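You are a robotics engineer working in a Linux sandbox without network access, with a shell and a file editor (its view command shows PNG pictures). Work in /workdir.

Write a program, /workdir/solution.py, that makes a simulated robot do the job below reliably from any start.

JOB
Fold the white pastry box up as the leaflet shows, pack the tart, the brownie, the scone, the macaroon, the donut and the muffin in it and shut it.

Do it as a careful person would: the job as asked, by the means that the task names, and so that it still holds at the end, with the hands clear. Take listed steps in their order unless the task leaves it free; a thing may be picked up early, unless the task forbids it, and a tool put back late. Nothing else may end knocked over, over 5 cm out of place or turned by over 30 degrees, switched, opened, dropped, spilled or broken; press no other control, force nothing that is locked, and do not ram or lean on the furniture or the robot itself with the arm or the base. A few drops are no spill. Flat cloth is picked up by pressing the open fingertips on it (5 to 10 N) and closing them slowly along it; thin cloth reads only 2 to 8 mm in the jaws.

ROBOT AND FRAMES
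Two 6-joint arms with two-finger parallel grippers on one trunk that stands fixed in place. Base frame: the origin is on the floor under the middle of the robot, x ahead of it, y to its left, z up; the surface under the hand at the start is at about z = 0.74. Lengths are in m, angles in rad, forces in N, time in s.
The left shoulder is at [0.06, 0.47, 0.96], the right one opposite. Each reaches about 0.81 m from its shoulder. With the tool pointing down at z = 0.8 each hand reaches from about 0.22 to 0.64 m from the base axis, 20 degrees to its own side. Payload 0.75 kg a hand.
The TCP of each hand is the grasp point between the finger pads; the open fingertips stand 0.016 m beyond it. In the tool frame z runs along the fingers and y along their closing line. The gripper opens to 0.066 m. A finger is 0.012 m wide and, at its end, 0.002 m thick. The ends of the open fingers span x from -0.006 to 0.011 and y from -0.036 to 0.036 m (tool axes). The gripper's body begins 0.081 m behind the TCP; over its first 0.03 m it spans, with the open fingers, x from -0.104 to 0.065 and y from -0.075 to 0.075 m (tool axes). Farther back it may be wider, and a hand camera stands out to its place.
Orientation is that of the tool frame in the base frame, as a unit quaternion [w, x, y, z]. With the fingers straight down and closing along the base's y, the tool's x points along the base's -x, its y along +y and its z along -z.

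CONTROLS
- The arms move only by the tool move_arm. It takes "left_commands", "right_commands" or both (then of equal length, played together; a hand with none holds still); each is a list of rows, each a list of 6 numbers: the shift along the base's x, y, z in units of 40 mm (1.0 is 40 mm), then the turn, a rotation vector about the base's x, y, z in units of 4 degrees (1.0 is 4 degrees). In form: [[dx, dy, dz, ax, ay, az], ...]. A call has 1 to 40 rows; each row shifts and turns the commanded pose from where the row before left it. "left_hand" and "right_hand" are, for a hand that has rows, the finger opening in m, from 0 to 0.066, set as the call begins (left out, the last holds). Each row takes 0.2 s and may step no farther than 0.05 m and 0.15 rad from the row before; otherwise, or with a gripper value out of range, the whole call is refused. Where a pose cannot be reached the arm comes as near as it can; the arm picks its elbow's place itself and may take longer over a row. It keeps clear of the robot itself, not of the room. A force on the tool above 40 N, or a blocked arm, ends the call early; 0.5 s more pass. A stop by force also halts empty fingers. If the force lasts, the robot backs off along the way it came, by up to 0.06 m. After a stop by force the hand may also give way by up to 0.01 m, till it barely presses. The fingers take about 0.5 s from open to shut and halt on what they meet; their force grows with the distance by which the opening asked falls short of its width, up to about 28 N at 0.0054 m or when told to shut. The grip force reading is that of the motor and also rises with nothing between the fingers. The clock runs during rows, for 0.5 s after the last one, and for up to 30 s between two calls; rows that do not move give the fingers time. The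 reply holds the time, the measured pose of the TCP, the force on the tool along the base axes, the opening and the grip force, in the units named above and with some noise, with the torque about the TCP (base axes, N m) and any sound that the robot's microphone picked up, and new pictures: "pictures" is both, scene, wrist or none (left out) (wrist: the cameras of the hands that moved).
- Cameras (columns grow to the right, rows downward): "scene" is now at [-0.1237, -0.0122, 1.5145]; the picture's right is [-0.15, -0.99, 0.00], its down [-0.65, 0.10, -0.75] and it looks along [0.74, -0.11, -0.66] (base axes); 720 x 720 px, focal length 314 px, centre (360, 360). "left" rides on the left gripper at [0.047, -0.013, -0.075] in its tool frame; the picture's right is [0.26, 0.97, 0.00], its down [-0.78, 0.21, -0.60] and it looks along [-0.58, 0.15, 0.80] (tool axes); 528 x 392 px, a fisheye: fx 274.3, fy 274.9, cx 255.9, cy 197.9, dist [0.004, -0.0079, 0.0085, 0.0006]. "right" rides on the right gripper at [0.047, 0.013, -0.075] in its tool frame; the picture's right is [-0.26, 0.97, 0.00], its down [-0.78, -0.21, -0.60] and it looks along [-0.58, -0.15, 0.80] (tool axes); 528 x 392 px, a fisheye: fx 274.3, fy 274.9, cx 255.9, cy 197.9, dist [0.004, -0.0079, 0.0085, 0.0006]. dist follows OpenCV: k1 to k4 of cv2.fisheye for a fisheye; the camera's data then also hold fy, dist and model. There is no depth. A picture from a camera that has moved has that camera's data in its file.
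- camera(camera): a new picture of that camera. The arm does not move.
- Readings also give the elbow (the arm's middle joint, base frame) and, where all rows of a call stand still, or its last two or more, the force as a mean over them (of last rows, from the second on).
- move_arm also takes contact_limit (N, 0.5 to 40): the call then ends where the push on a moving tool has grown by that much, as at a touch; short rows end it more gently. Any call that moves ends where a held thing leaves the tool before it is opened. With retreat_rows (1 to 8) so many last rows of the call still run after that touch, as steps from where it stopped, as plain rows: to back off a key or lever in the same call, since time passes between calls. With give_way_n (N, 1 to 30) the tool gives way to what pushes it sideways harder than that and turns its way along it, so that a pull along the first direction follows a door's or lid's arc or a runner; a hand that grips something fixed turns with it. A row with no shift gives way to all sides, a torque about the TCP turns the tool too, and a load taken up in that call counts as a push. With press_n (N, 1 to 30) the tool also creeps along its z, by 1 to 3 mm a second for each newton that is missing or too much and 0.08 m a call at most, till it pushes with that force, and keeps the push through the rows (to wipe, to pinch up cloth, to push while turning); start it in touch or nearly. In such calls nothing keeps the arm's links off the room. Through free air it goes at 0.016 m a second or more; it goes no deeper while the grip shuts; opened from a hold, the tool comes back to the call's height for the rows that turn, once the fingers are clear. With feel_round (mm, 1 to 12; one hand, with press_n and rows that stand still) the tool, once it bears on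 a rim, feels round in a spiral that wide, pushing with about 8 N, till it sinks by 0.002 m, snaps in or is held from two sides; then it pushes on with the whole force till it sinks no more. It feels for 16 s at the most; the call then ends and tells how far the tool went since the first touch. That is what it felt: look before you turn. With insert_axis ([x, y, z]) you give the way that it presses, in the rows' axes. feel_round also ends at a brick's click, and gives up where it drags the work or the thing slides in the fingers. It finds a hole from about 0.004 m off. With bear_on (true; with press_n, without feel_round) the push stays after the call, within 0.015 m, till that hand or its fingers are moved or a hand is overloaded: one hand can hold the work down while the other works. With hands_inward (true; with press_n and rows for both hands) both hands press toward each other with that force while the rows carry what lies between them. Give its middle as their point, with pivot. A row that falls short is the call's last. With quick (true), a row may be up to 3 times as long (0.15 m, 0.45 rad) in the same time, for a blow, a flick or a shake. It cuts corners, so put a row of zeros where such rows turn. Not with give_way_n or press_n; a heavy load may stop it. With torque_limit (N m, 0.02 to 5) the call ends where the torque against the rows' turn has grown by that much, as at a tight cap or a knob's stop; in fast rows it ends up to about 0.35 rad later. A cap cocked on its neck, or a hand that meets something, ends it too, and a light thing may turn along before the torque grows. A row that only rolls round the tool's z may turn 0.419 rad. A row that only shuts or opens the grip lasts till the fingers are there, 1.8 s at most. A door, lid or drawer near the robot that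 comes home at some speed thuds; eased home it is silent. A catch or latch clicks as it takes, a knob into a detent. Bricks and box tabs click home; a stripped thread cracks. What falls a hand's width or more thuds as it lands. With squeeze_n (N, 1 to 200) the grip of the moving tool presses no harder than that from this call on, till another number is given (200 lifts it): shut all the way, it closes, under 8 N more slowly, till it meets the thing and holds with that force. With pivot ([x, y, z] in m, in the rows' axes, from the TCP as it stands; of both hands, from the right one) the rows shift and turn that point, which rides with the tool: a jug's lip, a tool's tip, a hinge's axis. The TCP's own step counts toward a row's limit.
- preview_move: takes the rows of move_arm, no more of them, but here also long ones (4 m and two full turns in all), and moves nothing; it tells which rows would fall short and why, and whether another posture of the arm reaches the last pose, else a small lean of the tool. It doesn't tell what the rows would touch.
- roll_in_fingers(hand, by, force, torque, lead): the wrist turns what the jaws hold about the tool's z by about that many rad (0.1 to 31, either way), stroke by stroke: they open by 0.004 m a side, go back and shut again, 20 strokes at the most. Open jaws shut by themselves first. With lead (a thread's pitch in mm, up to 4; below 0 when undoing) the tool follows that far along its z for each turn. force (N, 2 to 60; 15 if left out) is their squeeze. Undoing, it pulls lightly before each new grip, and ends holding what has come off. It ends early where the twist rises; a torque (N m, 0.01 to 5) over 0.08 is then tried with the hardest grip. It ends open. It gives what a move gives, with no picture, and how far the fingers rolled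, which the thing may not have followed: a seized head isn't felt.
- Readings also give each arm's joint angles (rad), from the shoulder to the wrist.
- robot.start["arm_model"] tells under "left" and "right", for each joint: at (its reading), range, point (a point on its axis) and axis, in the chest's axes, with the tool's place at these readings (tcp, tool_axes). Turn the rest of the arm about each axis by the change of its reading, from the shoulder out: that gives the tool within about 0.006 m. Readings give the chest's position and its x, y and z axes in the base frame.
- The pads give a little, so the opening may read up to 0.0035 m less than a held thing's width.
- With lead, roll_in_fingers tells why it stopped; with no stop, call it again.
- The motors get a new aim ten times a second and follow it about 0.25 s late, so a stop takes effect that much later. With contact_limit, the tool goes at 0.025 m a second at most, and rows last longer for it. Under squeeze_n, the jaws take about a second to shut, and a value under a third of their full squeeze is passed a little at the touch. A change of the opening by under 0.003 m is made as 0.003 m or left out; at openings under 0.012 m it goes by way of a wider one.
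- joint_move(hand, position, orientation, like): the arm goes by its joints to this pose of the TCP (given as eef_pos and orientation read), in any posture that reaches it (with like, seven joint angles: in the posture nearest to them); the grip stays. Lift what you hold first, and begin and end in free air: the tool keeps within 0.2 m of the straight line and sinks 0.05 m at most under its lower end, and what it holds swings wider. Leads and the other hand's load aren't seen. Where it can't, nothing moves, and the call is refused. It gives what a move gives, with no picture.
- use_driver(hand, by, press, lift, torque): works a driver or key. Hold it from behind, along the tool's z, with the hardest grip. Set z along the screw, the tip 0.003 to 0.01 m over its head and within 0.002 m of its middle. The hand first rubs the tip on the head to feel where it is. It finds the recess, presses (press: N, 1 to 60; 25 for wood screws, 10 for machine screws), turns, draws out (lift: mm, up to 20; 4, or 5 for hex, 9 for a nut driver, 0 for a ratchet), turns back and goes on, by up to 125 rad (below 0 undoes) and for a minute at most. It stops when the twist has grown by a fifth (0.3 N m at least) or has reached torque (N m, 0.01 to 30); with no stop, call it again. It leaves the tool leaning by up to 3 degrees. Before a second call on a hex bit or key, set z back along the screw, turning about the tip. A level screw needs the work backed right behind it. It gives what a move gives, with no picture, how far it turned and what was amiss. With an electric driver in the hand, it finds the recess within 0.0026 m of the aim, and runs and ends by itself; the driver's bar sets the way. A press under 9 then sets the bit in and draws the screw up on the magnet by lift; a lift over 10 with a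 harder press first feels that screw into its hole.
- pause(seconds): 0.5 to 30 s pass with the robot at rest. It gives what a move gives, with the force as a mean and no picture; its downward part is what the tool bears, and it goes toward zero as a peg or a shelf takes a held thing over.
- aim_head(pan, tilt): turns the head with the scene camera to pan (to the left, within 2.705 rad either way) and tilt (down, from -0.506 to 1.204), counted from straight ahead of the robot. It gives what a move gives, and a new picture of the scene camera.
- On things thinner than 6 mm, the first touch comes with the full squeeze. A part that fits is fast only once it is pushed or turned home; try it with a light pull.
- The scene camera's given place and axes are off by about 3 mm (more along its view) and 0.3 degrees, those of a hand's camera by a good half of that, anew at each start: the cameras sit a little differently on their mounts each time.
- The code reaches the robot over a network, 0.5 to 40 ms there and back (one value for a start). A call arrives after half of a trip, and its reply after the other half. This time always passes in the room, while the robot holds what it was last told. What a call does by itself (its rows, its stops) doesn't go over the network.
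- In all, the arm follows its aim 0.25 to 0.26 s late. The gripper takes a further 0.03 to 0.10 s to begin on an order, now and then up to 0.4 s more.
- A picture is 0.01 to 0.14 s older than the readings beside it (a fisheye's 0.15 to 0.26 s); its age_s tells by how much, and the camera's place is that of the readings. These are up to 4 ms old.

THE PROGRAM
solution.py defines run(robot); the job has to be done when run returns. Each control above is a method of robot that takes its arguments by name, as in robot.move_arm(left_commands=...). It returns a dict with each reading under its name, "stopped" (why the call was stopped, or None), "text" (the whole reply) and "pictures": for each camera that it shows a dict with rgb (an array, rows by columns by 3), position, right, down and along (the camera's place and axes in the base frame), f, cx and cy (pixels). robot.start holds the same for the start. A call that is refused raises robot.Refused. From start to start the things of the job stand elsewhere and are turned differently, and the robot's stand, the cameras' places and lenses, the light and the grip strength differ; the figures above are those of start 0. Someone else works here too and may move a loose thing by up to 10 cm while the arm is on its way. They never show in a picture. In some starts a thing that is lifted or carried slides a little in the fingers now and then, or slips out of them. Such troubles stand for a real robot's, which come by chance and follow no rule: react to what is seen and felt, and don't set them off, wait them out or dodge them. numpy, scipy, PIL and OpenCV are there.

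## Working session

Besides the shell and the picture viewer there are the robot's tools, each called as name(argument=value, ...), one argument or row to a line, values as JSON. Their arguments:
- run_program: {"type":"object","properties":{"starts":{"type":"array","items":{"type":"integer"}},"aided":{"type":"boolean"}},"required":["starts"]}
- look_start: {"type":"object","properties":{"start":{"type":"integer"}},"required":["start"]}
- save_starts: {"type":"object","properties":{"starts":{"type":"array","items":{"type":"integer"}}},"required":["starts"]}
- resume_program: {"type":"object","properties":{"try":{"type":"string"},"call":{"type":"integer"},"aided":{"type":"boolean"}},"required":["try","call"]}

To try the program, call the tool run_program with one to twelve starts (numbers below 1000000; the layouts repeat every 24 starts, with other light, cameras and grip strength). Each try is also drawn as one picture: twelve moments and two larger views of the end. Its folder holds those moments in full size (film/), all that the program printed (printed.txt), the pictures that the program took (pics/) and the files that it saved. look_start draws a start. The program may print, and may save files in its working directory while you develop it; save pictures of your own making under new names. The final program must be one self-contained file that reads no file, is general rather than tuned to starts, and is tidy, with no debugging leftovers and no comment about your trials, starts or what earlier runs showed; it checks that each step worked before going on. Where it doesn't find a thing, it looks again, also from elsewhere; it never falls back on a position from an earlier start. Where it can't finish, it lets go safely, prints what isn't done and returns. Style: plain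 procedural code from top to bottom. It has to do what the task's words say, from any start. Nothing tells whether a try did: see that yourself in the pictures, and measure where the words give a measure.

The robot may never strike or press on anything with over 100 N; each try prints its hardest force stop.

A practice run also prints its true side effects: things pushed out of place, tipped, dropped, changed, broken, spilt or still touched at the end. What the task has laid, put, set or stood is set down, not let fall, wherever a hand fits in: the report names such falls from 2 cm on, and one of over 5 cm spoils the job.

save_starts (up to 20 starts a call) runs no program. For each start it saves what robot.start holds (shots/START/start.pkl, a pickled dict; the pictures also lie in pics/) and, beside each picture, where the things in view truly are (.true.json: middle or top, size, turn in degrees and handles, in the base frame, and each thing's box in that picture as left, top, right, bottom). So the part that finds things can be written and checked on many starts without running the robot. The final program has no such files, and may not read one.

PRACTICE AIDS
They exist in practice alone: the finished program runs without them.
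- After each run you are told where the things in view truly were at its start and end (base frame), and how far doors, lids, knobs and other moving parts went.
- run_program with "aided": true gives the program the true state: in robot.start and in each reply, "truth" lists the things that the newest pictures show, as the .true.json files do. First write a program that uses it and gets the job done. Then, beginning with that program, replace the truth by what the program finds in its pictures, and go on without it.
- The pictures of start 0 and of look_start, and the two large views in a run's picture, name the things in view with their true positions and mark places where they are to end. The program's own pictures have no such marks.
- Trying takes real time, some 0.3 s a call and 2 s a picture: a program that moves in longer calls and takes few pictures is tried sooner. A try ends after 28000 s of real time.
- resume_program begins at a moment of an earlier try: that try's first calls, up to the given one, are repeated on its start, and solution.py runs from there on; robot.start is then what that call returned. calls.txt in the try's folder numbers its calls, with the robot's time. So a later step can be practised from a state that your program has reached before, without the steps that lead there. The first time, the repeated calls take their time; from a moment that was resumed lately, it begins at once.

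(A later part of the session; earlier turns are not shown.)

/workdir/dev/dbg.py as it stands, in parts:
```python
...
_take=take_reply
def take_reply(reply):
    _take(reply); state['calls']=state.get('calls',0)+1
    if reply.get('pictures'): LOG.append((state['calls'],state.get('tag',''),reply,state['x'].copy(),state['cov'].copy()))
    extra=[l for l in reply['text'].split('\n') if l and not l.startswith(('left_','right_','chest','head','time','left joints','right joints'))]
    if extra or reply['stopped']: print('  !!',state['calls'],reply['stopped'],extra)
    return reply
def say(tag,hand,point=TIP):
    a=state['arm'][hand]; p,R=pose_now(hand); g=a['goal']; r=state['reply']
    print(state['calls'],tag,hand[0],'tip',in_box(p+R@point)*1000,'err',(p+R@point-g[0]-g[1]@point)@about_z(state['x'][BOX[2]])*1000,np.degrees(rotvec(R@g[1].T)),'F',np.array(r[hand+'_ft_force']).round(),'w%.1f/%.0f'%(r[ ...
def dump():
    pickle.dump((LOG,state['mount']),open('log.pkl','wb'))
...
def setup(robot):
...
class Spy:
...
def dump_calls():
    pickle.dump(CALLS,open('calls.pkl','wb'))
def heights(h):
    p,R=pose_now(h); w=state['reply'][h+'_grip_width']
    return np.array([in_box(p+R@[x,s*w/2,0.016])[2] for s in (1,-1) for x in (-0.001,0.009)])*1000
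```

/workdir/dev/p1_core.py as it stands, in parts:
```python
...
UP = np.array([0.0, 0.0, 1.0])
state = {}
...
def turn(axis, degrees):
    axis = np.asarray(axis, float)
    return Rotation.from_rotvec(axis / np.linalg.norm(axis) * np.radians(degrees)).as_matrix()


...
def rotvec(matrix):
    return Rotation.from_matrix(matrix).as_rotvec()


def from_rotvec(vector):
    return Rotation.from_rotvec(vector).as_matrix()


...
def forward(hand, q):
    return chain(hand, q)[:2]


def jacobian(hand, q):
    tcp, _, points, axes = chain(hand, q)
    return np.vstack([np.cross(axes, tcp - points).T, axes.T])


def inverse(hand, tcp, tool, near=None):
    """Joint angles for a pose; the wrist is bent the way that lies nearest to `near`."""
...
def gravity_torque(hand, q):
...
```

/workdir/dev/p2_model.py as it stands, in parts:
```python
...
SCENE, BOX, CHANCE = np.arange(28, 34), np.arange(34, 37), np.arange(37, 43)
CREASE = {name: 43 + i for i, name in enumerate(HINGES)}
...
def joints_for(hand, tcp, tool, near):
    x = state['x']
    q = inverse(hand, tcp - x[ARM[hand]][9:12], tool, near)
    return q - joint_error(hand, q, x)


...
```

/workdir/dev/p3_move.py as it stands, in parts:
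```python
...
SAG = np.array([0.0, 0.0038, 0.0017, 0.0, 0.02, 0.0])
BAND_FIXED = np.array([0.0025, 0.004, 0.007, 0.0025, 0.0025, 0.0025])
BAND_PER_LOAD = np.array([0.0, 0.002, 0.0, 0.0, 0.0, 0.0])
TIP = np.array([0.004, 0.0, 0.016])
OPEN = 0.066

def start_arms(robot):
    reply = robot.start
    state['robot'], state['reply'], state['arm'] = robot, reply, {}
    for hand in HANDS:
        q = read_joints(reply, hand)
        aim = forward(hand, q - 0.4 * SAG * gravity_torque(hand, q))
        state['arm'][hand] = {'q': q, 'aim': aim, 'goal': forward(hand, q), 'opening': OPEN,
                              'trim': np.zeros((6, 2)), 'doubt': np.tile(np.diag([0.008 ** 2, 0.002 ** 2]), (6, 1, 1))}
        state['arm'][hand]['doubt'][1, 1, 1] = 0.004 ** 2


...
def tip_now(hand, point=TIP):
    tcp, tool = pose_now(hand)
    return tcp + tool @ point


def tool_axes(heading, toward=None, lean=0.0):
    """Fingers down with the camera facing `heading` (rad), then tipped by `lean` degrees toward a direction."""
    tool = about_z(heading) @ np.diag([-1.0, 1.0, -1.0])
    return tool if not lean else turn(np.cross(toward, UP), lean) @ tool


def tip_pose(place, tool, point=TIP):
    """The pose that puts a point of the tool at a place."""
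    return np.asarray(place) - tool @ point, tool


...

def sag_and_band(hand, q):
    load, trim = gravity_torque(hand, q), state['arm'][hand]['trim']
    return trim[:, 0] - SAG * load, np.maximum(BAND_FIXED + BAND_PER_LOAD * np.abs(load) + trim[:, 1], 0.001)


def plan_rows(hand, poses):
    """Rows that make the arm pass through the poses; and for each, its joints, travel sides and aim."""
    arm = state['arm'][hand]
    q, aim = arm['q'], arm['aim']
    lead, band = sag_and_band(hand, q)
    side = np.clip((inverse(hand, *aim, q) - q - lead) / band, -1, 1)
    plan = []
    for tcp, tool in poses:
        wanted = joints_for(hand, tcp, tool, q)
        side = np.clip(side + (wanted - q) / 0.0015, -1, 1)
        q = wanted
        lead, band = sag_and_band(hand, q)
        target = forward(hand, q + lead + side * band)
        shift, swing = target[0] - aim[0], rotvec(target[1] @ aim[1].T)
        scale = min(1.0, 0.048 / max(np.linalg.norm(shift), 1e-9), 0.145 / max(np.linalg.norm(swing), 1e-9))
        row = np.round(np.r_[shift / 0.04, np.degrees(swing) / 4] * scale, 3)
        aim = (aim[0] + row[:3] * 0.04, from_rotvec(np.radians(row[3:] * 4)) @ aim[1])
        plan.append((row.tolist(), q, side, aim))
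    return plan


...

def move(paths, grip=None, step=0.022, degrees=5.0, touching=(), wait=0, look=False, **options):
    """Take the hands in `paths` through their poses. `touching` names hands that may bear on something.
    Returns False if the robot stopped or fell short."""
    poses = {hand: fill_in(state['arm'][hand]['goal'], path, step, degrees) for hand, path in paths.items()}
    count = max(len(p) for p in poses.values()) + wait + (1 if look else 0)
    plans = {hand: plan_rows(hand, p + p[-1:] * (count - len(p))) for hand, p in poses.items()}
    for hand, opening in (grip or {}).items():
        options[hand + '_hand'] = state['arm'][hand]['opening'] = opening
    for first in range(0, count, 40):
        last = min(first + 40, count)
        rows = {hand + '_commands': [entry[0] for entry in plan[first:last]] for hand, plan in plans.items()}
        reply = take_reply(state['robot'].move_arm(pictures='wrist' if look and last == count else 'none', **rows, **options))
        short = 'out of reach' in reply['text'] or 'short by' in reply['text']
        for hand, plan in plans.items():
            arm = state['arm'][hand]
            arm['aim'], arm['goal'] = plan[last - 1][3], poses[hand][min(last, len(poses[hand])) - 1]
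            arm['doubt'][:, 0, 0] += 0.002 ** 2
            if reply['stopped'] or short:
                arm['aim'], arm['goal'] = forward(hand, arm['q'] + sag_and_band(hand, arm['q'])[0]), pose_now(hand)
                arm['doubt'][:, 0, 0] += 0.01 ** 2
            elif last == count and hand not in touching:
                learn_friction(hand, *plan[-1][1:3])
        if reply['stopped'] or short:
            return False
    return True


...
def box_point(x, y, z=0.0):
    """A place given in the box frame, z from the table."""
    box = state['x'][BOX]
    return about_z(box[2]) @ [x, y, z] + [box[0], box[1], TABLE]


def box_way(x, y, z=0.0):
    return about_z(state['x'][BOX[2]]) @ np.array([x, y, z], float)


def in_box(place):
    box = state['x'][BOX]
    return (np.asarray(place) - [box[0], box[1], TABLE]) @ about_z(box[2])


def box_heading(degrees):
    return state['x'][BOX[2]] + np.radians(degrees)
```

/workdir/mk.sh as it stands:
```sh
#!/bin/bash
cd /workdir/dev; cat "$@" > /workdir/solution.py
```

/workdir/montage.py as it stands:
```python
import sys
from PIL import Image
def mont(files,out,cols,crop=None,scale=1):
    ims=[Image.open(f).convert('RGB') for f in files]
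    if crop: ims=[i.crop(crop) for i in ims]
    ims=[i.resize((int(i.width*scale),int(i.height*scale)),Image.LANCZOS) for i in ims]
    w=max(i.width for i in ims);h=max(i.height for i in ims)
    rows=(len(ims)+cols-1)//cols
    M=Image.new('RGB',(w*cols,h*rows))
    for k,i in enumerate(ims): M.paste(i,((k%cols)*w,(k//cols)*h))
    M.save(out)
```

```bash
cd /workdir && python - <<'EOF'
s=open('dev/p3_move.py').read()
s=s.replace('''TIP = np.array([0.004, 0.0, 0.016])
''','''STIFFNESS = np.array([130.0, 130.0, 160.0, 40.0, 100.0, 15.0])
TIP = np.array([0.004, 0.0, 0.016])
''')
s=s.replace("""'opening': OPEN,
""","""'opening': OPEN, 'push': np.zeros(6),
""")
a=s.index('def plan_rows'); b=s.index('def take_reply')
s=s[:a]+'''def pressing(force, point=TIP, way=-UP):
    """A push of so many newtons along a direction, given at a point of the tool."""
    return np.r_[force * np.asarray(way, float), point]


def push_lead(hand, q, push):
    lever = forward(hand, q)[1] @ push[3:]
    return jacobian(hand, q).T @ np.r_[push[:3], np.cross(lever, push[:3])] / STIFFNESS


def plan_rows(hand, poses, push):
    """Rows that make the arm pass through the poses while its push changes to `push`;
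    and for each row its joints, travel sides and aim."""
    arm = state['arm'][hand]
    q, aim = arm['q'], arm['aim']
    lead, band = sag_and_band(hand, q)
    side = np.clip((inverse(hand, *aim, q) - q - lead - push_lead(hand, q, arm['push'])) / band, -1, 1)
    plan = []
    for k, (tcp, tool) in enumerate(poses):
        wanted = joints_for(hand, tcp, tool, q)
        side = np.clip(side + (wanted - q) / (0.004 if push[:3].any() else 0.0015), -1, 1)
        q = wanted
        lead, band = sag_and_band(hand, q)
        share = min(1.0, (k + 1) / min(3, len(poses)))
        lead = lead + share * push_lead(hand, q, push) + (1 - share) * push_lead(hand, q, arm['push'])
        target = forward(hand, q + lead + side * band)
        shift, swing = target[0] - aim[0], rotvec(target[1] @ aim[1].T)
        scale = min(1.0, 0.048 / max(np.linalg.norm(shift), 1e-9), 0.145 / max(np.linalg.norm(swing), 1e-9))
        row = np.round(np.r_[shift / 0.04, np.degrees(swing) / 4] * scale, 3)
        aim = (aim[0] + row[:3] * 0.04, from_rotvec(np.radians(row[3:] * 4)) @ aim[1])
        plan.append((row.tolist(), q, side, aim))
    return plan


def learn_friction(hand, wanted, side):
    arm = state['arm'][hand]
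    for j in np.flatnonzero(np.abs(side) > 0.9):
        h = np.array([1.0, side[j]])
        gain = arm['doubt'][j] @ h / (h @ arm['doubt'][j] @ h + 0.004 ** 2)
        arm['trim'][j] += gain * np.clip(wanted[j] - arm['q'][j], -0.03, 0.03)
        arm['doubt'][j] -= np.outer(gain, h @ arm['doubt'][j])


'''+s[b:]
s=s.replace('''def move(paths, grip=None, step=0.022, degrees=5.0, touching=(), wait=0, look=False, **options):
    """Take the hands in `paths` through their poses. `touching` names hands that may bear on something.
    Returns False if the robot stopped or fell short."""''','''def move(paths, grip=None, push=None, step=0.022, degrees=5.0, touching=(), wait=0, look=False, **options):
    """Take the hands in `paths` through their poses. `push` holds what hands press with, `touching`
    names others that may bear on something. Returns False if the robot stopped or fell short."""
    push = {hand: (push or {}).get(hand, np.zeros(6)) for hand in paths}''')
s=s.replace("plans = {hand: plan_rows(hand, p + p[-1:] * (count - len(p))) for","plans = {hand: plan_rows(hand, p + p[-1:] * (count - len(p)), push[hand]) for")
s=s.replace("""            arm['doubt'][:, 0, 0] += 0.002 ** 2
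""","""            arm['push'] = push[hand]
            arm['doubt'][:, 0, 0] += 0.0007 ** 2 + 0.003 ** 2 * min(1.0, np.abs(plan[last - 1][1] - plan[first][1])[:3].sum())
""")
s=s.replace("""                arm['doubt'][:, 0, 0] += 0.01 ** 2
            elif last == count and hand not in touching:""","""                arm['push'] = np.zeros(6)
                arm['doubt'][:, 0, 0] += 0.01 ** 2
            elif last == count and hand not in touching and not push[hand][:3].any():""")
open('dev/p3_move.py','w').write(s)
EOF
cat > dev/e7.py <<'EOF'
def run(robot):
    robot=Spy(robot)
    setup(robot)
    move({'right':[(np.array([0.3,-0.2,0.95]),tool_axes(0.5))]})
    h='left'
    for s,y in ((1,0.05),(-1,0.05)):
        tool=tool_axes(box_heading(-90))
        inner=lambda w: np.array([0.004,-s*w/2,0.016])
        outer=lambda w: np.array([0.004,s*w/2,0.016])
        T=lambda a: turn(box_way(0,-s),a)@tool
        P=lambda x,z,a,pt: tip_pose(box_point(s*x,y,z),T(a),pt)
        def show(tag,pt): say(tag,h,pt); print('      ',heights(h))
        move({h:[P(0.091,0.07,3,inner(OPEN)),P(0.091,0.01,3,inner(OPEN))]},grip={h:OPEN},squeeze_n=200); show('above',inner(OPEN))
        move({h:[P(0.091,0.0015,3,inner(OPEN))]},step=0.004,push={h:pressing(8,inner(OPEN))},wait=1); show('inner',inner(OPEN))
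        zi=in_box(tip_now(h,inner(OPEN)))[2]
        move({h:[P(0.157,0.012,-3,outer(OPEN))]},step=0.004,wait=1); show('up',outer(OPEN))
        move({h:[P(0.157,0.0,-3,outer(OPEN))]},step=0.004,push={h:pressing(8,outer(OPEN))},wait=1,look=True); show('outer',outer(OPEN))
        zo=in_box(tip_now(h,outer(OPEN)))[2]
        a0=-np.degrees((zi-zo)/0.064); print('level',a0)
        w=0.066
        move({h:[P(0.091,zi,a0-0.3,inner(w))]},degrees=1,push={h:pressing(15,inner(w))},wait=1); show('level',inner(w))
        move({h:[P(0.091,zi,a0-0.3,inner(0.060))]},grip={h:0.045},squeeze_n=8,push={h:pressing(15,inner(w))},wait=5,look=True); w=state['reply'][h+'_grip_width']; show('squeeze',inner(w))
        x=s*in_box(tip_now(h,inner(w)))[0]
        move({h:[P(x,zi,25,inner(w))]},degrees=4,push={h:pressing(12,inner(w))},look=True); show('tilt',inner(w))
        move({h:[P(x,zi,25,inner(OPEN))]},grip={h:OPEN},push={h:pressing(5,inner(w))},wait=2,look=True); show('open',inner(OPEN))
        move({h:[P(0.091,0.02,10,inner(OPEN)),P(0.091,0.01,2,inner(OPEN))]},look=True); show('up',inner(OPEN))
        move({h:[P(0.091,zi,0,inner(OPEN))]},step=0.004,push={h:pressing(12,inner(OPEN))},wait=1); show('inner',inner(OPEN))
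        move({h:[P(0.091,zi,0,inner(0.060))]},grip={h:0.04},squeeze_n=6,push={h:pressing(12,inner(w))},wait=5,look=True); w=state['reply'][h+'_grip_width']; show('squeeze',inner(w))
        x=s*in_box(tip_now(h,inner(w)))[0]
        for a in (25,50):
            move({h:[P(x,zi,a,inner(w))]},degrees=4,push={h:pressing(10,inner(w))},look=True); w=state['reply'][h+'_grip_width']; show('tilt',inner(w))
        move({h:[P(x,zi,a,inner(OPEN))]},grip={h:OPEN},push={h:pressing(5,inner(w))},wait=2,look=True); show('open',inner(OPEN))
        move({h:[P(0.091,0.01,a,inner(OPEN)),P(0.093,0.01,0,inner(OPEN))]},look=True); show('back',inner(OPEN))
        move({h:[P(0.095,zi,0,inner(OPEN))]},step=0.004,push={h:pressing(10,inner(OPEN))},wait=1); show('inner',inner(OPEN))
        for w in (0.05,0.035,0.02,0.008):
            move({h:[P(0.095,zi,10,inner(w))]},grip={h:w},squeeze_n=10,step=0.004,push={h:pressing(10,inner(w))},wait=2,look=True); show('close',inner(state['reply'][h+'_grip_width']))
        move({h:[P(0.095,zi,10,inner(OPEN))]},grip={h:OPEN},step=0.008,wait=2,touching=[h])
        move({h:[P(0.095,0.09,0,inner(OPEN))]},look=True); show('up',inner(OPEN))
    dump(); dump_calls()
EOF
./mk.sh p1_core.py p2_model.py p3_move.py dbg.py e7.py
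```

```text
(no output)
```

run_program(
  starts=[5],
  aided=true,
)

```text
start 5: the program ran to its end; ended at 109 s after 52 calls; force stops 4, the hardest at 58 N; side effects: none; picture: runs/013_start5/film.png
truly, at the start (base frame, m): white pastry box middle [0.415, 0.226, 0.741], turned -4.0 degrees; tart middle [0.314, -0.241, 0.751], turned -155.0 degrees; white pastry box inside top [0.415, 0.227, 0.742], turned -4.0 degrees; brownie middle [0.333, -0.323, 0.751], turned -35.0 degrees; scone middle [0.337, -0.135, 0.753], turned -80.0 degrees; macaroon middle [0.547, -0.065, 0.754], turned -7.0 degrees; donut middle [0.428, -0.306, 0.75], turned 150.0 degrees; muffin middle [0.493, -0.182, 0.755], turned 65.0 degrees; white pastry box left front ear middle [0.28, 0.103, 0.741], turned to -0.0 degrees (shut 90.0, open 0.0); white pastry box front wall middle [0.406, 0.095, 0.741], turned to -0.0 degrees (shut 90.0, open 0.0); white pastry box wall top middle [0.405, 0.067, 0.741], turned to -0.0 degrees (shut 90.0, open 0.0); white pastry box inner wall middle [0.403, 0.039, 0.741], turned to -0.0 degrees (shut 90.0, open 0.0); white pastry box left side middle [0.288, 0.234, 0.741], turned to 0.0 degrees (shut 90.0, open 0.0); white pastry box right front ear middle [0.533, 0.086, 0.741], turned to -0.0 degrees (shut 90.0, open 0.0); white pastry box right side middle [0.542, 0.217, 0.741], turned to 0.0 degrees (shut 90.0, open 0.0); white pastry box left back ear middle [0.298, 0.364, 0.741], turned to 0.0 degrees (shut 90.0, open 0.0)
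truly, at the end (base frame, m): white pastry box middle [0.416, 0.226, 0.741], turned -6.0 degrees; tart middle [0.314, -0.241, 0.751], turned -155.0 degrees; white pastry box inside top [0.416, 0.227, 0.742], turned -6.0 degrees; brownie middle [0.333, -0.323, 0.751], turned -35.0 degrees; scone middle [0.337, -0.135, 0.753], turned -80.0 degrees; macaroon middle [0.547, -0.065, 0.754], turned -7.0 degrees; donut middle [0.428, -0.306, 0.75], turned 150.0 degrees; muffin middle [0.493, -0.182, 0.755], turned 65.0 degrees; white pastry box left side middle [0.29, 0.24, 0.741], turned to 0.2 degrees (shut 90.0, open 0.0); white pastry box left back ear middle [0.304, 0.369, 0.742], turned to 0.9 degrees (shut 90.0, open 0.0); white pastry box back wall middle [0.43, 0.356, 0.741], turned to 0.0 degrees (shut 90.0, open 0.0); white pastry box left front ear middle [0.276, 0.109, 0.741], turned to 0.4 degrees (shut 90.0, open 0.0); white pastry box front wall middle [0.402, 0.096, 0.741], turned to 0.1 degrees (shut 90.0, open 0.0); white pastry box left lid wing middle [0.326, 0.499, 0.741], turned to 1.0 degrees (shut 90.0, open 0.0); white pastry box wall top middle [0.399, 0.068, 0.741], turned to 0.1 degrees (shut 90.0, open 0.0); white pastry box lid middle [0.444, 0.482, 0.741], turned to -0.0 degrees (shut 90.0, open 0.0)
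truly, parts that move: white pastry box left front ear turns from 90 (shut) to 0 (open) degrees: -0 at the start, -0 to 0.6 on the way, 0.4 at the end; white pastry box front wall turns from 90 (shut) to 0 (open) degrees: -0 at the start, -0 to 0.4 on the way, 0.1 at the end; white pastry box wall top turns from 90 (shut) to 0 (open) degrees: -0 at the start, -0 to 0.1 on the way, 0.1 at the end; white pastry box inner wall turns from 90 (shut) to 0 (open) degrees: -0 at the start, -0 to -0 on the way, -0 at the end; white pastry box left side turns from 90 (shut) to 0 (open) degrees: 0 at the start, -0.1 to 1.1 on the way, 0.2 at the end; white pastry box right front ear turns from 90 (shut) to 0 (open) degrees: -0 at the start, -0 to 0.9 on the way, 0.8 at the end; white pastry box right side turns from 90 (shut) to 0 (open) degrees: 0 at the start, 0 to 10.6 on the way, 8.4 at the end; white pastry box left back ear turns from 90 (shut) to 0 (open) degrees: 0 at the start, 0 to 1.1 on the way, 0.9 at the end
ngs are from after the stop); the commanded pose is now the measured one ['stops so far: 3, the hardest at 56 N', 'stopped in row 2 (left hand): the force on the tool passed its limit at 56 N (the readings are from after the stop); the commanded pose is now the measured one']
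44 open l tip [-98.2  51.    3.9] err [-0. -0. -0.] [0. 0. 0.] F [-9.  3.  3.] w61.3/0 BOX[0.398, 0.23, 0.743] -6 t1 | -side=1 | -back ear=1 | back=-1 | -front ear=1 | +side=8
       [ 5.6  5.8 53.2 53.4]
  !! 45 None ['stops so far: 3, the hardest at 56 N']
45 back l tip [-91.9  45.5   6.9] err [ 1.1 -4.5 -3.1] [-1.9  0.6 -2.3] F [ 6. -3. -5.] w55.4/0 BOX[0.402, 0.23, 0.741] -5 t0 | -side=1 | -back ear=1 | -wing=1 | +side=8
       [7.1 6.7 7.5 7.2]
  !! 46 None ['stops so far: 3, the hardest at 56 N']
46 inner l tip [-97.8  47.9   2.5] err [-2.8 -2.1  0.1] [-0.7  0.5 -2.8] F [ 0.  1. 28.] w54.8/0 
       [2.6 2.5 3.1 2.9]
  !! 47 None ['stops so far: 3, the hardest at 56 N']
47 close l tip [-103.5   47.9    2.9] err [-7.4 -2.1  0.3] [-0.3  1.2 -2.6] F [-14.   5.  28.] w47.8/0 BOX[0.402, 0.23, 0.741] -5 t0 | -back ear=1 | -wing=1 | +side=8
       [ 2.9  2.8 12.1 12.1]
  !! 48 None ['stops so far: 3, the hardest at 56 N']
48 close l tip [-103.4   47.7    2.8] err [-7.6 -2.3  0.2] [ 0.1  1.2 -2.5] F [-15.   2.  27.] w33.5/0 BOX[0.402, 0.23, 0.741] -5 t0 | -back ear=1 | -wing=1 | +side=8
       [2.8 2.8 9.3 9.3]
  !! 49 None ['stops so far: 3, the hardest at 56 N']
49 close l tip [-103.4   47.5    2.7] err [-7.9 -2.5  0.2] [ 0.1  1.4 -2.7] F [-15.   2.  27.] w18.9/0 BOX[0.402, 0.23, 0.741] -6 t0 | -back ear=1 | -wing=1 | +side=8
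       [2.7 2.7 6.4 6.4]
  !! 50 None ['stops so far: 3, the hardest at 56 N']
50 close l tip [-103.    47.9    2.8] err [-9.2 -2.1  0.6] [ 0.2  1.6 -2.6] F [-17.   3.  30.] w10.5/0 BOX[0.402, 0.23, 0.741] -6 t0 | -back ear=1 | +side=8 | -wing=1
       [2.8 2.8 4.9 4.9]
  !! 51 stopped in row 1 (left hand): the force on the tool passed its limit at 58 N (the readings are from after the stop); the commanded pose is now the measured one ['stops so far: 4, the hardest at 58 N', 'stopped in row 1 (left hand): the force on the tool passed its limit at 58 N (the readings are from after the stop); the commanded pose is now the measured one']
  !! 52 None ['stops so far: 4, the hardest at 58 N']
52 up l tip [-94.1  52.4  84.9] err [ 0.9  2.4 -5.1] [-0.4 -0.4  0. ] F [ 6. -4. -4.] w22.7/0 BOX[0.416, 0.226, 0.741] -6 t0 | -back ear=1 | -wing=1
       [84.8 84.7 84.6 84.5]
```

```bash
cd /workdir && python - <<'EOF'
s=open('dev/dbg.py').read()
s=s.replace("""if l and not l.startswith(('left_','right_','chest','head','time','left joints','right joints'))]
    if extra or reply['stopped']: print('  !!',state['calls'],reply['stopped'],extra)""","""if l and not l.startswith(('left_','right_','chest','head','time','left joints','right joints','stops so far'))]
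    if extra: print('  !!',state['calls'],[e[:150] for e in extra])""")
open('dev/dbg.py','w').write(s)
EOF
cut -c1-170 runs/013_start5/printed.txt | sed -n 10,88p
```

```text
9 above l tip [90.8 49.9 10.1] err [-0.2 -0.1  0.1] [0.  0.5 0. ] F [ 3. -1.  3.] w65.9/0 
       [12.9 12.9 10.1 10.1]
10 inner l tip [88.6 51.1  0.8] err [-2.4  1.1 -0.7] [ 0.2  0.6 -0.1] F [ 5. -2. 23.] w65.9/0 
       [3.5 3.5 0.8 0.8]
11 up l tip [155.5  49.7  11.7] err [-1.5 -0.3 -0.3] [-0.   0.5  0.1] F [-13.   4.   2.] w65.9/0 
       [11.7 11.7 15.8 15.8]
12 outer l tip [154.5  51.4  -1.9] err [-2.5  1.4 -1.9] [ 0.4  0.5 -0.2] F [-1.  0. 22.] w64.8/0 BOX[0.414, 0.226, 0.741] -4 t0
       [-1.9 -1.8  2.1  2.1]
level -2.378139082608758
13 level l tip [89.1 51.8  0.9] err [-1.9  1.8  0.1] [ 0.4  0.  -0.1] F [-2.  0. 34.] w64.0/0 
       [-2.2 -2.2  0.8  0.9]
14 squeeze l tip [93.2 51.6  0.8] err [2.1 1.6 0.1] [ 0.1 -0.5 -0.1] F [16. -6. 22.] w59.9/8 BOX[0.414, 0.226, 0.741] -4 t0
       [-1.5 -1.4  0.8  0.9]
15 tilt l tip [87.4 52.  -1.1] err [-5.7  2.  -1.9] [-0.2  0.9 -0.4] F [ 3. -1. 10.] w45.9/0 BOX[0.415, 0.226, 0.741] -4 t0 | +side=6
       [20.5 20.4  1.7  1.7]
16 open l tip [90.6 50.5  1.4] err [-2.6  0.5  0.6] [-0.1  0.5 -0.7] F [-13.   6.  17.] w65.9/0 BOX[0.412, 0.225, 0.741] -4 t0 | +side=6
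       [28.7 28.7  1.4  1.4]
17 up l tip [90.5 48.5  9.7] err [-0.5 -1.5 -0.3] [-0.   0.3  0.1] F [-12.   3.   3.] w65.9/0 BOX[0.412, 0.225, 0.741] -4 t0 | +side=6
       [11.7 11.7  9.7  9.7]
18 inner l tip [87.6 50.3  0.8] err [-3.4  0.3  0. ] [ 0.4  0.3 -0.3] F [-16.   4.  26.] w65.9/0 
       [0.4 0.5 0.7 0.8]
19 squeeze l tip [87.9 50.6  0.7] err [-1.3  0.6 -0.1] [ 0.2  0.2 -0.4] F [ 6. -3. 20.] w63.7/8 BOX[0.412, 0.225, 0.741] -4 t0 | +side=6
       [0.4 0.4 0.7 0.7]
20 tilt l tip [90.1 50.6  1.8] err [-6.6  0.6 -3.1] [-0.2  0.9 -0.7] F [ 6. -2.  5.] w44.3/0 BOX[0.409, 0.226, 0.741] -4 t0 | +side=11
       [19.9 19.8  1.8  1.7]
21 tilt l tip [84.9 51.   2.1] err [-4.7  1.  -0.8] [-0.4  1.2  0.1] F [ 8. -2. 20.] w38.9/0 BOX[0.404, 0.227, 0.741] -4 t0 | +side=11
       [31.4 31.3  2.1  2. ]
22 open l tip [83.2 50.3  2.2] err [-4.6  0.3  1.4] [-0.5  1.  -0.4] F [-1. -0.  4.] w65.3/0 BOX[0.403, 0.227, 0.741] -5 t0 | +side=11
       [51.8 51.7  2.5  2.4]
23 back l tip [93.5 50.   9.6] err [ 0.5  0.  -0.4] [ 0.1  0.  -0.2] F [-12.   4.   1.] w65.9/0 BOX[0.402, 0.23, 0.741] -6 t0 | +side=10 | +front ear=1
       [9.6 9.6 9.6 9.7]
24 inner l tip [93.1 50.9  0.8] err [-1.9  0.9 -0. ] [-0.1  0.4 -0.2] F [-16.   6.  24.] w65.9/1 
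       [0.3 0.3 0.8 0.8]
25 close l tip [93.4 51.1  1.4] err [-1.6  1.1  0.6] [-0.3 -0.4 -0.3] F [10. -5. 10.] w50.0/0 BOX[0.402, 0.23, 0.741] -6 t0 | +side=7 | +front ear=1
       [10.5 10.4  1.4  1.3]
26 close l tip [93.  51.3  1.3] err [-1.7  1.3  0.5] [-0.4 -0.3 -0.1] F [10. -4. 10.] w35.6/0 BOX[0.402, 0.231, 0.741] -6 t0 | +side=7 | +front ear=1
       [7.6 7.6 1.3 1.2]
27 close l tip [93.5 51.5  1.5] err [-1.6  1.5  0.7] [ 0.  -0.2 -0.2] F [ 7. -2. 10.] w19.7/0 BOX[0.403, 0.231, 0.741] -6 t0 | +side=7 | +front ear=1
       [5.  5.  1.5 1.5]
28 close l tip [94.3 51.4  1.5] err [-1.2  1.4  0.6] [-0.3 -0.  -0.3] F [ 9. -3.  9.] w7.0/0 BOX[0.404, 0.23, 0.741] -6 t0 | +side=8 | +front ear=1
       [2.7 2.7 1.5 1.5]
30 up l tip [95.4 49.9 92.9] err [ 0.4 -0.1  2.9] [-0.1 -0.4  0.2] F [-7.  3. -3.] w65.9/0 BOX[0.402, 0.228, 0.741] -5 t0 | +side=8 | +front ear=1
       [93.4 93.4 92.9 92.9]
31 above l tip [-90.9  50.1  13.7] err [0.1 0.1 3.7] [-0.4 -0.  -0.1] F [ 2. -1.  5.] w65.9/0 
       [13.8 13.7 17.2 17.1]
32 inner l tip [-92.5  51.6   2.4] err [-1.5  1.6  0.9] [ 0.   0.1 -0. ] F [ 0.  3. 32.] w64.8/0 
       [2.5 2.5 6.  6. ]
33 up l tip [-157.7   50.6   11.2] err [-0.7  0.6 -0.8] [-0.3  0.3  0. ] F [ 7. -4. -5.] w65.9/0 
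       [14.3 14.2 11.2 11.2]
34 outer l tip [-158.1   52.5    2.7] err [-1.1  2.5  2.7] [ 0.3  0.1 -0.6] F [-2.  2. 35.] w65.9/0 BOX[0.402, 0.229, 0.741] -5 t0 | -back ear=1
       [5.9 6.  2.7 2.7]
level 0.23796251548444802
35 level l tip [-92.7  52.7   2.5] err [-1.7  2.7  0.1] [-0.   0.2  0.2] F [-2.  4. 30.] w65.3/0 
       [2.5 2.5 2.7 2.7]
36 squeeze l tip [-93.8  52.7   2.4] err [-4.6  2.7 -0.1] [0.5 0.3 0.2] F [-7.  4. 38.] w63.7/9 BOX[0.402, 0.229, 0.741] -5 t0 | -back ear=1
       [2.3 2.4 2.6 2.7]
37 tilt l tip [-91.8  53.8  -0.5] err [ 2.   3.8 -2.9] [ 0.5 -0.5 -0.1] F [ 0.  0. 18.] w45.9/0 BOX[0.396, 0.23, 0.741] -5 t0 | -back ear=1 | +side=8
       [ 3.1  3.2 22.2 22.3]
  !! 38 stopped in row 2 (left hand): the force on the tool passed its limit at 49 N (the readings are from after the stop); the commanded pose is now the measured one ['
38 open l tip [-98.2  53.3   2.8] err [-0. -0. -0.] [0. 0. 0.] F [-2. -1.  2.] w60.2/0 BOX[0.396, 0.23, 0.741] -5 t0 | -back ear=1 | +side=8
       [ 4.   4.2 30.4 30.5]
  !! 39 None ['stops so far: 1, the hardest at 49 N']
39 up l tip [-88.9  49.1   9.2] err [ 2.1 -0.9 -0.8] [-0.6  0.3 -0.5] F [ 8. -5. -5.] w54.8/0 BOX[0.396, 0.23, 0.741] -5 t0 | -back ear=1 | +side=8
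       [ 9.5  9.4 11.6 11.5]
  !! 40 stopped in row 4 (left hand): the force on the tool passed its limit at 48 N (the readings are from after the stop); the commanded pose is now the measured one ['
40 inner l tip [-93.5  51.3   2.9] err [ 0. -0. -0.] [0. 0. 0.] F [-2.  2.  5.] w54.8/0 
       [2.9 2.9 3.  3. ]
  !! 41 None ['stops so far: 2, the hardest at 49 N']
41 squeeze l tip [-100.9   51.5    2.4] err [-2.3  1.5 -0. ] [ 0.3  0.4 -0.2] F [-6.  5. 29.] w44.8/4 BOX[0.397, 0.23, 0.741] -5 t0 | -back ear=1 | +side=8
       [2.4 2.4 2.7 2.7]
  !! 42 None ['stops so far: 2, the hardest at 49 N']
42 tilt l tip [-101.3   51.2    3.2] err [ 1.8  1.2 -0.2] [ 1.  -0.6 -0.2] F [-3. -2. 20.] w40.2/0 BOX[0.397, 0.23, 0.741] -5 t0 | -back ear=1 | +side=8
       [ 3.2  3.3 19.8 20. ]
  !! 43 None ['stops so far: 2, the hardest at 49 N']
43 tilt l tip [-101.1   51.4    3.9] err [0.3 1.4 1. ] [ 1.3 -0.4 -0.3] F [-2. -3. 23.] w38.9/0 BOX[0.397, 0.231, 0.741] -5 t0 | -back ear=1 | +side=8
       [ 3.8  4.1 33.5 33.7]
  !! 44 stopped in row 2 (left hand): the force on the tool passed its limit at 56 N (the readings are from after the stop); the commanded pose is now the measured one ['
44 open l tip [-98.2  51.    3.9] err [-0. -0. -0.] [0. 0. 0.] F [-9.  3.  3.] w61.3/0 BOX[0.398, 0.23, 0.743] -6 t1 | -side=1 | -back ear=1 | back=-1 | -front ear=1 | +s
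       [ 5.6  5.8 53.2 53.4]
```

```bash
cd /workdir && python - <<'EOF'
s=open('dev/p3_move.py').read()
s=s.replace("STIFFNESS = np.array([130.0, 130.0, 160.0, 40.0, 100.0, 15.0])","STIFFNESS = np.array([150.0, 265.0, 230.0, 50.0, 130.0, 20.0])")
a=s.index('def sag_and_band'); b=s.index('def learn_friction')
s=s[:a]+'''def pressing(force, point=TIP, way=-UP):
    """A push of so many newtons along a direction, given at a point of the tool."""
    return np.r_[force * np.asarray(way, float), point]


def push_torque(hand, q, push):
    lever = forward(hand, q)[1] @ push[3:]
    return jacobian(hand, q).T @ np.r_[push[:3], np.cross(lever, push[:3])]


def sag_and_band(hand, q, torque=0.0):
    load, trim = gravity_torque(hand, q), state['arm'][hand]['trim']
    band = BAND_FIXED + BAND_PER_LOAD * np.abs(load - torque) + trim[:, 1]
    return trim[:, 0] - SAG * load + torque / STIFFNESS, np.maximum(band, 0.001)


def plan_rows(hand, poses, push):
    """Rows that make the arm pass through the poses while its push changes to `push`;
    and for each row its joints, travel sides and aim."""
    arm = state['arm'][hand]
    q, aim = arm['q'], arm['aim']
    lead, band = sag_and_band(hand, q, push_torque(hand, q, arm['push']))
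    side = np.clip((inverse(hand, *aim, q) - q - lead) / band, -1, 1)
    plan = []
    for k, (tcp, tool) in enumerate(poses):
        wanted = joints_for(hand, tcp, tool, q)
        side = np.clip(side + (wanted - q) / (0.004 if push[:3].any() else 0.0015), -1, 1)
        q = wanted
        share = min(1.0, (k + 1) / min(3, len(poses)))
        lead, band = sag_and_band(hand, q, share * push_torque(hand, q, push) + (1 - share) * push_torque(hand, q, arm['push']))
        target = forward(hand, q + lead + side * band)
        shift, swing = target[0] - aim[0], rotvec(target[1] @ aim[1].T)
        scale = min(1.0, 0.048 / max(np.linalg.norm(shift), 1e-9), 0.145 / max(np.linalg.norm(swing), 1e-9))
        row = np.round(np.r_[shift / 0.04, np.degrees(swing) / 4] * scale, 3)
        aim = (aim[0] + row[:3] * 0.04, from_rotvec(np.radians(row[3:] * 4)) @ aim[1])
        plan.append((row.tolist(), q, side, aim))
    return plan


'''+s[b:]
open('dev/p3_move.py','w').write(s)
EOF
cat >> dev/dbg.py <<'EOF'
TRUE_NAMES={'left side':'side-','right side':'side+','left front ear':'front ear-','right front ear':'front ear+','left back ear':'back ear-','right back ear':'back ear+','front wall':'front','wall top':'top','inner wall':'inner','back wall':'back','lid':'lid','left lid wing':'wing-','right lid wing':'wing+','lid flap':'flap'}
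def true_box(r):
    T={t['name'].replace('white pastry box','').strip():t for t in r.get('truth',[])}
    if '' not in T: return None
    b=np.r_[T['']['centre'][:2],np.radians(T['']['yaw'])]
    return b
def follow_truth():
    r=state['reply']; b=true_box(r)
    if b is None: return
    if 'bias' not in state: state['bias']=state['x'][BOX]-b
    state['x'][BOX]=b+state['bias']
    for t in r['truth']:
        n=TRUE_NAMES.get(t['name'].replace('white pastry box','').strip())
        if n: state['x'][CREASE[n]]=np.radians(t['now'])
EOF
cat > dev/e7.py <<'EOF'
def run(robot):
    robot=Spy(robot)
    setup(robot); follow_truth()
    move({'right':[(np.array([0.3,-0.2,0.95]),tool_axes(0.5))]})
    h='left'
    for s,y in ((1,0.05),(-1,0.05)):
        inner=lambda w: np.array([0.004,-s*w/2,0.016])
        outer=lambda w: np.array([0.004,s*w/2,0.016])
        T=lambda a: turn(box_way(0,-s),a)@tool_axes(box_heading(-90))
        P=lambda x,z,a,pt: tip_pose(box_point(s*x,y,z),T(a),pt)
        W=lambda: state['reply'][h+'_grip_width']
        def show(tag,pt): say(tag+str(heights(h)[::2]),h,pt)
        move({h:[P(0.091,0.07,3,inner(OPEN)),P(0.091,0.01,3,inner(OPEN))]},grip={h:OPEN},squeeze_n=200); show('above',inner(OPEN))
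        move({h:[P(0.091,0.0015,3,inner(OPEN))]},step=0.004,push={h:pressing(8,inner(OPEN))},wait=1); show('inner',inner(OPEN))
        zi=in_box(tip_now(h,inner(OPEN)))[2]
        move({h:[P(0.157,0.012,-3,outer(OPEN))]},step=0.004,wait=1); show('up',outer(OPEN))
        move({h:[P(0.157,0.0,-3,outer(OPEN))]},step=0.004,push={h:pressing(8,outer(OPEN))},wait=1,look=True); show('outer',outer(OPEN))
        zo=in_box(tip_now(h,outer(OPEN)))[2]
        a0=-np.degrees((zi-zo)/0.064); print('level',a0)
        w=0.066
        move({h:[P(0.091,zi,a0,inner(w))]},degrees=1,push={h:pressing(14,inner(w))},wait=1); show('level',inner(w))
        move({h:[P(0.091,zi,a0,inner(0.060))]},grip={h:0.045},squeeze_n=10,push={h:pressing(14,inner(w))},wait=5,look=True); w=W(); show('squeeze',inner(w))
        x=s*in_box(tip_now(h,inner(w)))[0]
        for a in (4,10):
            move({h:[P(x,zi,a,inner(w))]},degrees=1.5,push={h:pressing(12,inner(w))},look=True); show('tilt%d'%a,inner(W()))
        move({h:[P(x,zi+0.001,a,inner(w))]},grip={h:OPEN},touching=[h],wait=2,look=True); show('open',inner(OPEN))
        for cyc,(sq,angles) in enumerate(((10,(4,8,14,20,28)),(10,(10,20,30,40)))):
            follow_truth()
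            th=state['x'][CREASE['side+' if s>0 else 'side-']]
            x0=min(0.094,0.101+0.052*np.cos(th)-0.061)
            move({h:[P(x0,0.012,a,inner(OPEN)),P(x0,0.008,1,inner(OPEN))]},look=True,step=0.008); show('up',inner(OPEN))
            move({h:[P(x0,zi,0,inner(OPEN))]},step=0.004,push={h:pressing(10,inner(OPEN))},wait=1); show('inner',inner(OPEN))
            move({h:[P(x0,zi,0,inner(0.060))]},grip={h:0.03},squeeze_n=sq,push={h:pressing(10,inner(w))},wait=5,look=True); w=W(); show('squeeze',inner(w))
            x=s*in_box(tip_now(h,inner(w)))[0]
            for a in angles:
                move({h:[P(x,zi,a,inner(w))]},degrees=2,push={h:pressing(10,inner(w))},look=True); show('tilt%d'%a,inner(W()))
                if W()<0.035: break
                w=W()
            move({h:[P(x-0.003,zi+0.004,a,inner(w))]},grip={h:OPEN},touching=[h],wait=2,look=True); show('open',inner(OPEN))
        move({h:[P(0.09,0.03,a,inner(OPEN)),P(0.095,0.09,0,inner(OPEN))]},look=True); show('up',inner(OPEN)); follow_truth()
    dump(); dump_calls()
EOF
./mk.sh p1_core.py p2_model.py p3_move.py dbg.py e7.py
```

```text
(no output)
```

run_program(
  starts=[5],
  aided=true,
)

```text
start 5: the program ran to its end; ended at 96 s after 48 calls; force stops 0; side effects: none; picture: runs/014_start5/film.png
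truly, at the start (base frame, m): white pastry box middle [0.415, 0.226, 0.741], turned -4.0 degrees; tart middle [0.314, -0.241, 0.751], turned -155.0 degrees; white pastry box inside top [0.415, 0.227, 0.742], turned -4.0 degrees; brownie middle [0.333, -0.323, 0.751], turned -35.0 degrees; scone middle [0.337, -0.135, 0.753], turned -80.0 degrees; macaroon middle [0.547, -0.065, 0.754], turned -7.0 degrees; donut middle [0.428, -0.306, 0.75], turned 150.0 degrees; muffin middle [0.493, -0.182, 0.755], turned 65.0 degrees; white pastry box left front ear middle [0.28, 0.103, 0.741], turned to -0.0 degrees (shut 90.0, open 0.0); white pastry box front wall middle [0.406, 0.095, 0.741], turned to -0.0 degrees (shut 90.0, open 0.0); white pastry box wall top middle [0.405, 0.067, 0.741], turned to -0.0 degrees (shut 90.0, open 0.0); white pastry box inner wall middle [0.403, 0.039, 0.741], turned to -0.0 degrees (shut 90.0, open 0.0); white pastry box left side middle [0.288, 0.234, 0.741], turned to 0.0 degrees (shut 90.0, open 0.0); white pastry box right front ear middle [0.533, 0.086, 0.741], turned to -0.0 degrees (shut 90.0, open 0.0); white pastry box right side middle [0.542, 0.217, 0.741], turned to 0.0 degrees (shut 90.0, open 0.0); white pastry box left back ear middle [0.298, 0.364, 0.741], turned to 0.0 degrees (shut 90.0, open 0.0)
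truly, at the end (base frame, m): white pastry box middle [0.423, 0.228, 0.741], turned -3.0 degrees; tart middle [0.314, -0.241, 0.751], turned -155.0 degrees; white pastry box inside top [0.424, 0.23, 0.742], turned -3.0 degrees; brownie middle [0.333, -0.323, 0.751], turned -35.0 degrees; scone middle [0.337, -0.135, 0.753], turned -80.0 degrees; macaroon middle [0.547, -0.065, 0.754], turned -7.0 degrees; donut middle [0.428, -0.306, 0.75], turned 150.0 degrees; muffin middle [0.493, -0.182, 0.755], turned 65.0 degrees; white pastry box left side middle [0.296, 0.234, 0.741], turned to 0.0 degrees (shut 90.0, open 0.0); white pastry box left back ear middle [0.303, 0.364, 0.741], turned to 0.1 degrees (shut 90.0, open 0.0); white pastry box back wall middle [0.429, 0.359, 0.741], turned to -0.0 degrees (shut 90.0, open 0.0); white pastry box left front ear middle [0.291, 0.103, 0.741], turned to 0.1 degrees (shut 90.0, open 0.0); white pastry box left lid wing middle [0.316, 0.495, 0.741], turned to 0.0 degrees (shut 90.0, open 0.0); white pastry box front wall middle [0.418, 0.098, 0.741], turned to 0.1 degrees (shut 90.0, open 0.0); white pastry box wall top middle [0.417, 0.069, 0.741], turned to -0.0 degrees (shut 90.0, open 0.0); white pastry box lid middle [0.435, 0.486, 0.741], turned to 0.0 degrees (shut 90.0, open 0.0)
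truly, parts that move: white pastry box left front ear turns from 90 (shut) to 0 (open) degrees: -0 at the start, -0 to 0.1 on the way, 0.1 at the end; white pastry box front wall turns from 90 (shut) to 0 (open) degrees: -0 at the start, -0 to 0.1 on the way, 0.1 at the end; white pastry box wall top turns from 90 (shut) to 0 (open) degrees: -0 at the start, -0 to -0 on the way, -0 at the end; white pastry box inner wall turns from 90 (shut) to 0 (open) degrees: -0 at the start, -0 to -0 on the way, -0 at the end; white pastry box left side turns from 90 (shut) to 0 (open) degrees: 0 at the start, 0 to 0.1 on the way, 0 at the end; white pastry box right front ear turns from 90 (shut) to 0 (open) degrees: -0 at the start, -0 to -0 on the way, 0 at the end; white pastry box right side turns from 90 (shut) to 0 (open) degrees: 0 at the start, 0 to 14.8 on the way, 0.1 at the end; white pastry box left back ear turns from 90 (shut) to 0 (open) degrees: 0 at the start, 0 to 0.1 on the way, 0.1 at the end
.] w65.9/0 
30 inner[2.9 6.3] l tip [-92.8  51.3   2.8] err [-1.8  1.3  1.3] [-0.1  0.1  0.1] F [-5.  6. 17.] w65.3/0 
31 up[15.4 12. ] l tip [-157.6   49.1   12. ] err [-0.6 -0.9 -0. ] [-0.1  0.  -0.5] F [ 7. -4. -4.] w65.9/0 
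32 outer[ 2.9 -0.5] l tip [-158.9   51.6   -0.6] err [-1.9  1.6 -0.6] [-0.2 -0.  -0.3] F [ 1. -0. 13.] w65.9/0 BOX[0.406, 0.227, 0.741] -4 t0
level -3.0256356182133954
33 level[ 3.  -0.4] l tip [-93.1  51.3   3. ] err [-2.1  1.3  0.1] [ 0.   0.1 -0.3] F [-4.  1.  8.] w65.9/0 
34 squeeze[2.9 0.2] l tip [-94.8  51.6   2.9] err [-4.9  1.6  0. ] [ 0.2  0.5 -0. ] F [-8.  2. 11.] w62.1/8 BOX[0.404, 0.228, 0.741] -4 t0
35 tilt4[3.  6.5] l tip [-104.8   52.2    3.1] err [-1.7  2.2 -0.3] [0.2 0.3 0.1] F [-2.  2.  6.] w45.6/1 BOX[0.397, 0.228, 0.741] -4 t0
36 tilt10[ 3.2 11.3] l tip [-104.7   52.2    3.2] err [-1.8  2.2 -1. ] [ 0.4  0.2 -0.1] F [-5.  2.  6.] w45.6/0 BOX[0.397, 0.228, 0.741] -4 t0
37 open[ 4.4 16.3] l tip [-94.3  49.8   4.4] err [-1.4 -0.2  0.9] [ 0.4  0.4 -0.2] F [ 1. -2. -4.] w65.9/0 BOX[0.405, 0.227, 0.741] -4 t0
38 up[8.2 9.5] l tip [-91.9  50.    8.2] err [0.1 0.  0.2] [ 0.   0.1 -0.1] F [ 7. -4. -5.] w65.9/0 BOX[0.405, 0.227, 0.741] -4 t0
39 inner[2.7 2.8] l tip [-93.7  51.6   2.7] err [-1.7  1.6 -0.2] [0.  0.1 0.2] F [ 3. -2. 16.] w65.6/0 
40 squeeze[3.2 3.4] l tip [-101.2   51.2    3.2] err [-2.5  1.2  0.4] [ 0.1  0.3 -0.1] F [-5.  2.  9.] w46.7/3 BOX[0.403, 0.227, 0.741] -4 t0
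41 tilt4[3.1 5.1] l tip [-111.2   51.2    3.1] err [-1.5  1.2 -0.3] [ 0.2 -0.1  0. ] F [-4.  2.  6.] w29.7/1 BOX[0.394, 0.225, 0.741] -6 t0
42 open[ 6.1 10.9] l tip [-89.9  50.5   6.1] err [-1.3  0.5 -0.1] [0.  0.2 0. ] F [ 1. -2. -6.] w65.9/0 BOX[0.415, 0.229, 0.741] -3 t0
43 up[7.5 8.6] l tip [-92.5  50.5   7.5] err [-0.5  0.5 -0.5] [-0.1 -0.   0.2] F [ 6. -5. -5.] w65.9/0 BOX[0.415, 0.229, 0.741] -3 t0
44 inner[2.8 2.9] l tip [-93.7  51.1   2.8] err [-1.7  1.1  0. ] [0.1 0.1 0.4] F [ 3. -1. 18.] w65.6/0 
45 squeeze[2.8 3. ] l tip [-100.2   50.6    2.8] err [-1.7  0.6 -0. ] [0.  0.3 0.1] F [-5.  4. 16.] w47.0/7 BOX[0.413, 0.228, 0.741] -3 t0
46 tilt10[3.  8.1] l tip [-110.2   51.9    3.1] err [-1.3  1.9 -1.3] [ 0.6 -0.1 -0.3] F [-5.  3.  6.] w29.4/0 BOX[0.406, 0.228, 0.741] -4 t0
47 open[ 5.  16.6] l tip [-88.2  51.    5. ] err [-0.4  1.  -0.1] [0.4 0.1 0.2] F [ 1. -1. -5.] w65.9/0 BOX[0.423, 0.228, 0.741] -3 t0
48 up[89.7 89.7] l tip [-93.8  49.4  89.7] err [ 1.2 -0.6 -0.3] [0.3 0.  0.2] F [ 7. -4. -3.] w65.9/0 BOX[0.423, 0.228, 0.741] -3 t0
```

```bash
cd /workdir && cut -c1-170 runs/014_start5/printed.txt | sed -n 10,31p; python -c "
from montage import mont
import glob
f=sorted(glob.glob('runs/014_start5/pics/*_left.png'))
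print(len(f))
mont([f[i] for i in (5,6,7,8,9,10,11,12,13)],'pics/m1.png',3,crop=(130,60,430,260),scale=2)"
```

```text
9 above[13.2 10.1] l tip [90.7 49.7 10.1] err [-0.3 -0.3  0.1] [ 0.   0.3 -0.1] F [ 3. -1.  2.] w65.9/0 
10 inner[4.2 1. ] l tip [88.6 50.7  1. ] err [-2.4  0.7 -0.5] [ 0.   0.3 -0.2] F [ 4. -1. 12.] w65.9/0 
11 up[11.7 15.7] l tip [154.8  49.8  11.6] err [-2.2 -0.2 -0.4] [-0.2  0.5  0.1] F [-13.   5.   2.] w65.9/0 
12 outer[-1.4  2.4] l tip [156.   51.9  -1.4] err [-1.   1.9 -1.4] [ 0.4  0.3 -0.2] F [-3.  1.  9.] w65.3/0 BOX[0.415, 0.226, 0.741] -4 t0
level -2.168697149636147
13 level[-1.4  0.8] l tip [90.1 52.1  0.9] err [-0.9  2.1 -0.2] [ 0.3 -0.2 -0.3] F [12. -5.  9.] w65.9/0 
14 squeeze[-0.9  1.1] l tip [89.8 52.1  1.1] err [0.1 2.1 0. ] [ 0.1 -0.4 -0.2] F [13. -3.  6.] w62.6/9 BOX[0.414, 0.226, 0.741] -4 t0
15 tilt4[5.6 1.3] l tip [89.7 52.3  1.3] err [-0.2  2.3  0.3] [ 0.1  0.  -0. ] F [13. -3.  7.] w62.4/8 BOX[0.414, 0.226, 0.741] -4 t0 | +side=8
16 tilt10[12.1  1.4] l tip [89.6 52.3  1.4] err [-0.4  2.3  0.3] [ 0.2  0.1 -0. ] F [10. -2.  8.] w62.1/8 BOX[0.414, 0.226, 0.741] -4 t0 | +side=15
17 open[16.4  4.5] l tip [90.8 47.7  4.4] err [ 2.6 -2.3  2.7] [-0.3 -0.4 -0. ] F [-3.  2. -3.] w65.9/0 BOX[0.413, 0.226, 0.741] -4 t0
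18 up[9.9 9.1] l tip [92.3 48.8  9.1] err [ 0.3 -1.2  1.1] [ 0.1  0.3 -0. ] F [-13.   3.   1.] w65.9/0 BOX[0.413, 0.226, 0.741] -4 t0
19 inner[1.3 1.1] l tip [91.2 49.9  1.1] err [-0.8 -0.1  0.1] [-0.1 -0.1 -0.1] F [-11.   3.   8.] w65.9/0 
20 squeeze[0.7 0.8] l tip [97.  50.6  0.8] err [-3.8  0.6 -0.2] [ 0.2  0.2 -0.1] F [ 4. -2.  9.] w42.4/2 BOX[0.418, 0.226, 0.741] -4 t0
21 tilt4[3.6 1.4] l tip [100.1  50.8   1.4] err [-2.   0.8 -0. ] [ 0.   0.  -0.1] F [ 8. -2.  7.] w32.1/1 BOX[0.42, 0.226, 0.741] -4 t0
22 open[10.1  5.4] l tip [81.  51.3  5.4] err [-1.2  1.3  1.2] [ 0.1 -0.1  0. ] F [12. -5. -5.] w65.9/0 BOX[0.407, 0.228, 0.741] -4 t0
23 up[8.6 7.4] l tip [91.9 51.4  7.4] err [-0.1  1.4 -0.6] [-0.2 -0.   0.2] F [-12.   5.   3.] w65.9/0 BOX[0.407, 0.228, 0.741] -4 t0
24 inner[0.8 1.1] l tip [90.3 51.7  1.1] err [-1.7  1.7  0.1] [ 0.4  0.2 -0.5] F [-11.   6.   8.] w65.9/0 
25 squeeze[0.8 1. ] l tip [97.  51.1  1. ] err [-3.4  1.1  0. ] [ 0.2  0.2 -0.1] F [ 7. -3.  8.] w43.2/1 BOX[0.412, 0.227, 0.741] -4 t0
26 tilt10[6.5 1.5] l tip [101.   51.    1.5] err [-2.5  1.  -0.7] [ 0.1  0.3 -0.5] F [ 9. -3.  6.] w30.0/0 BOX[0.416, 0.226, 0.741] -4 t0
27 open[15.9  4.4] l tip [81.3 50.4  4.4] err [-1.5  0.4  1.4] [-0.   0.  -0.5] F [11. -4. -4.] w65.9/0 BOX[0.405, 0.228, 0.741] -4 t0
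28 up[89.8 89.9] l tip [95.3 49.2 89.9] err [ 0.3 -0.8 -0.1] [-0.   0.1  0.1] F [-13.   5.   0.] w65.9/0 BOX[0.405, 0.228, 0.741] -4 t0
29 above[12.2 15.5] l tip [-92.8  51.9  12.1] err [-1.8  1.9  2.1] [-0.2 -0.1 -0.3] F [ 2. -1.  3.] w65.9/0 
33
```

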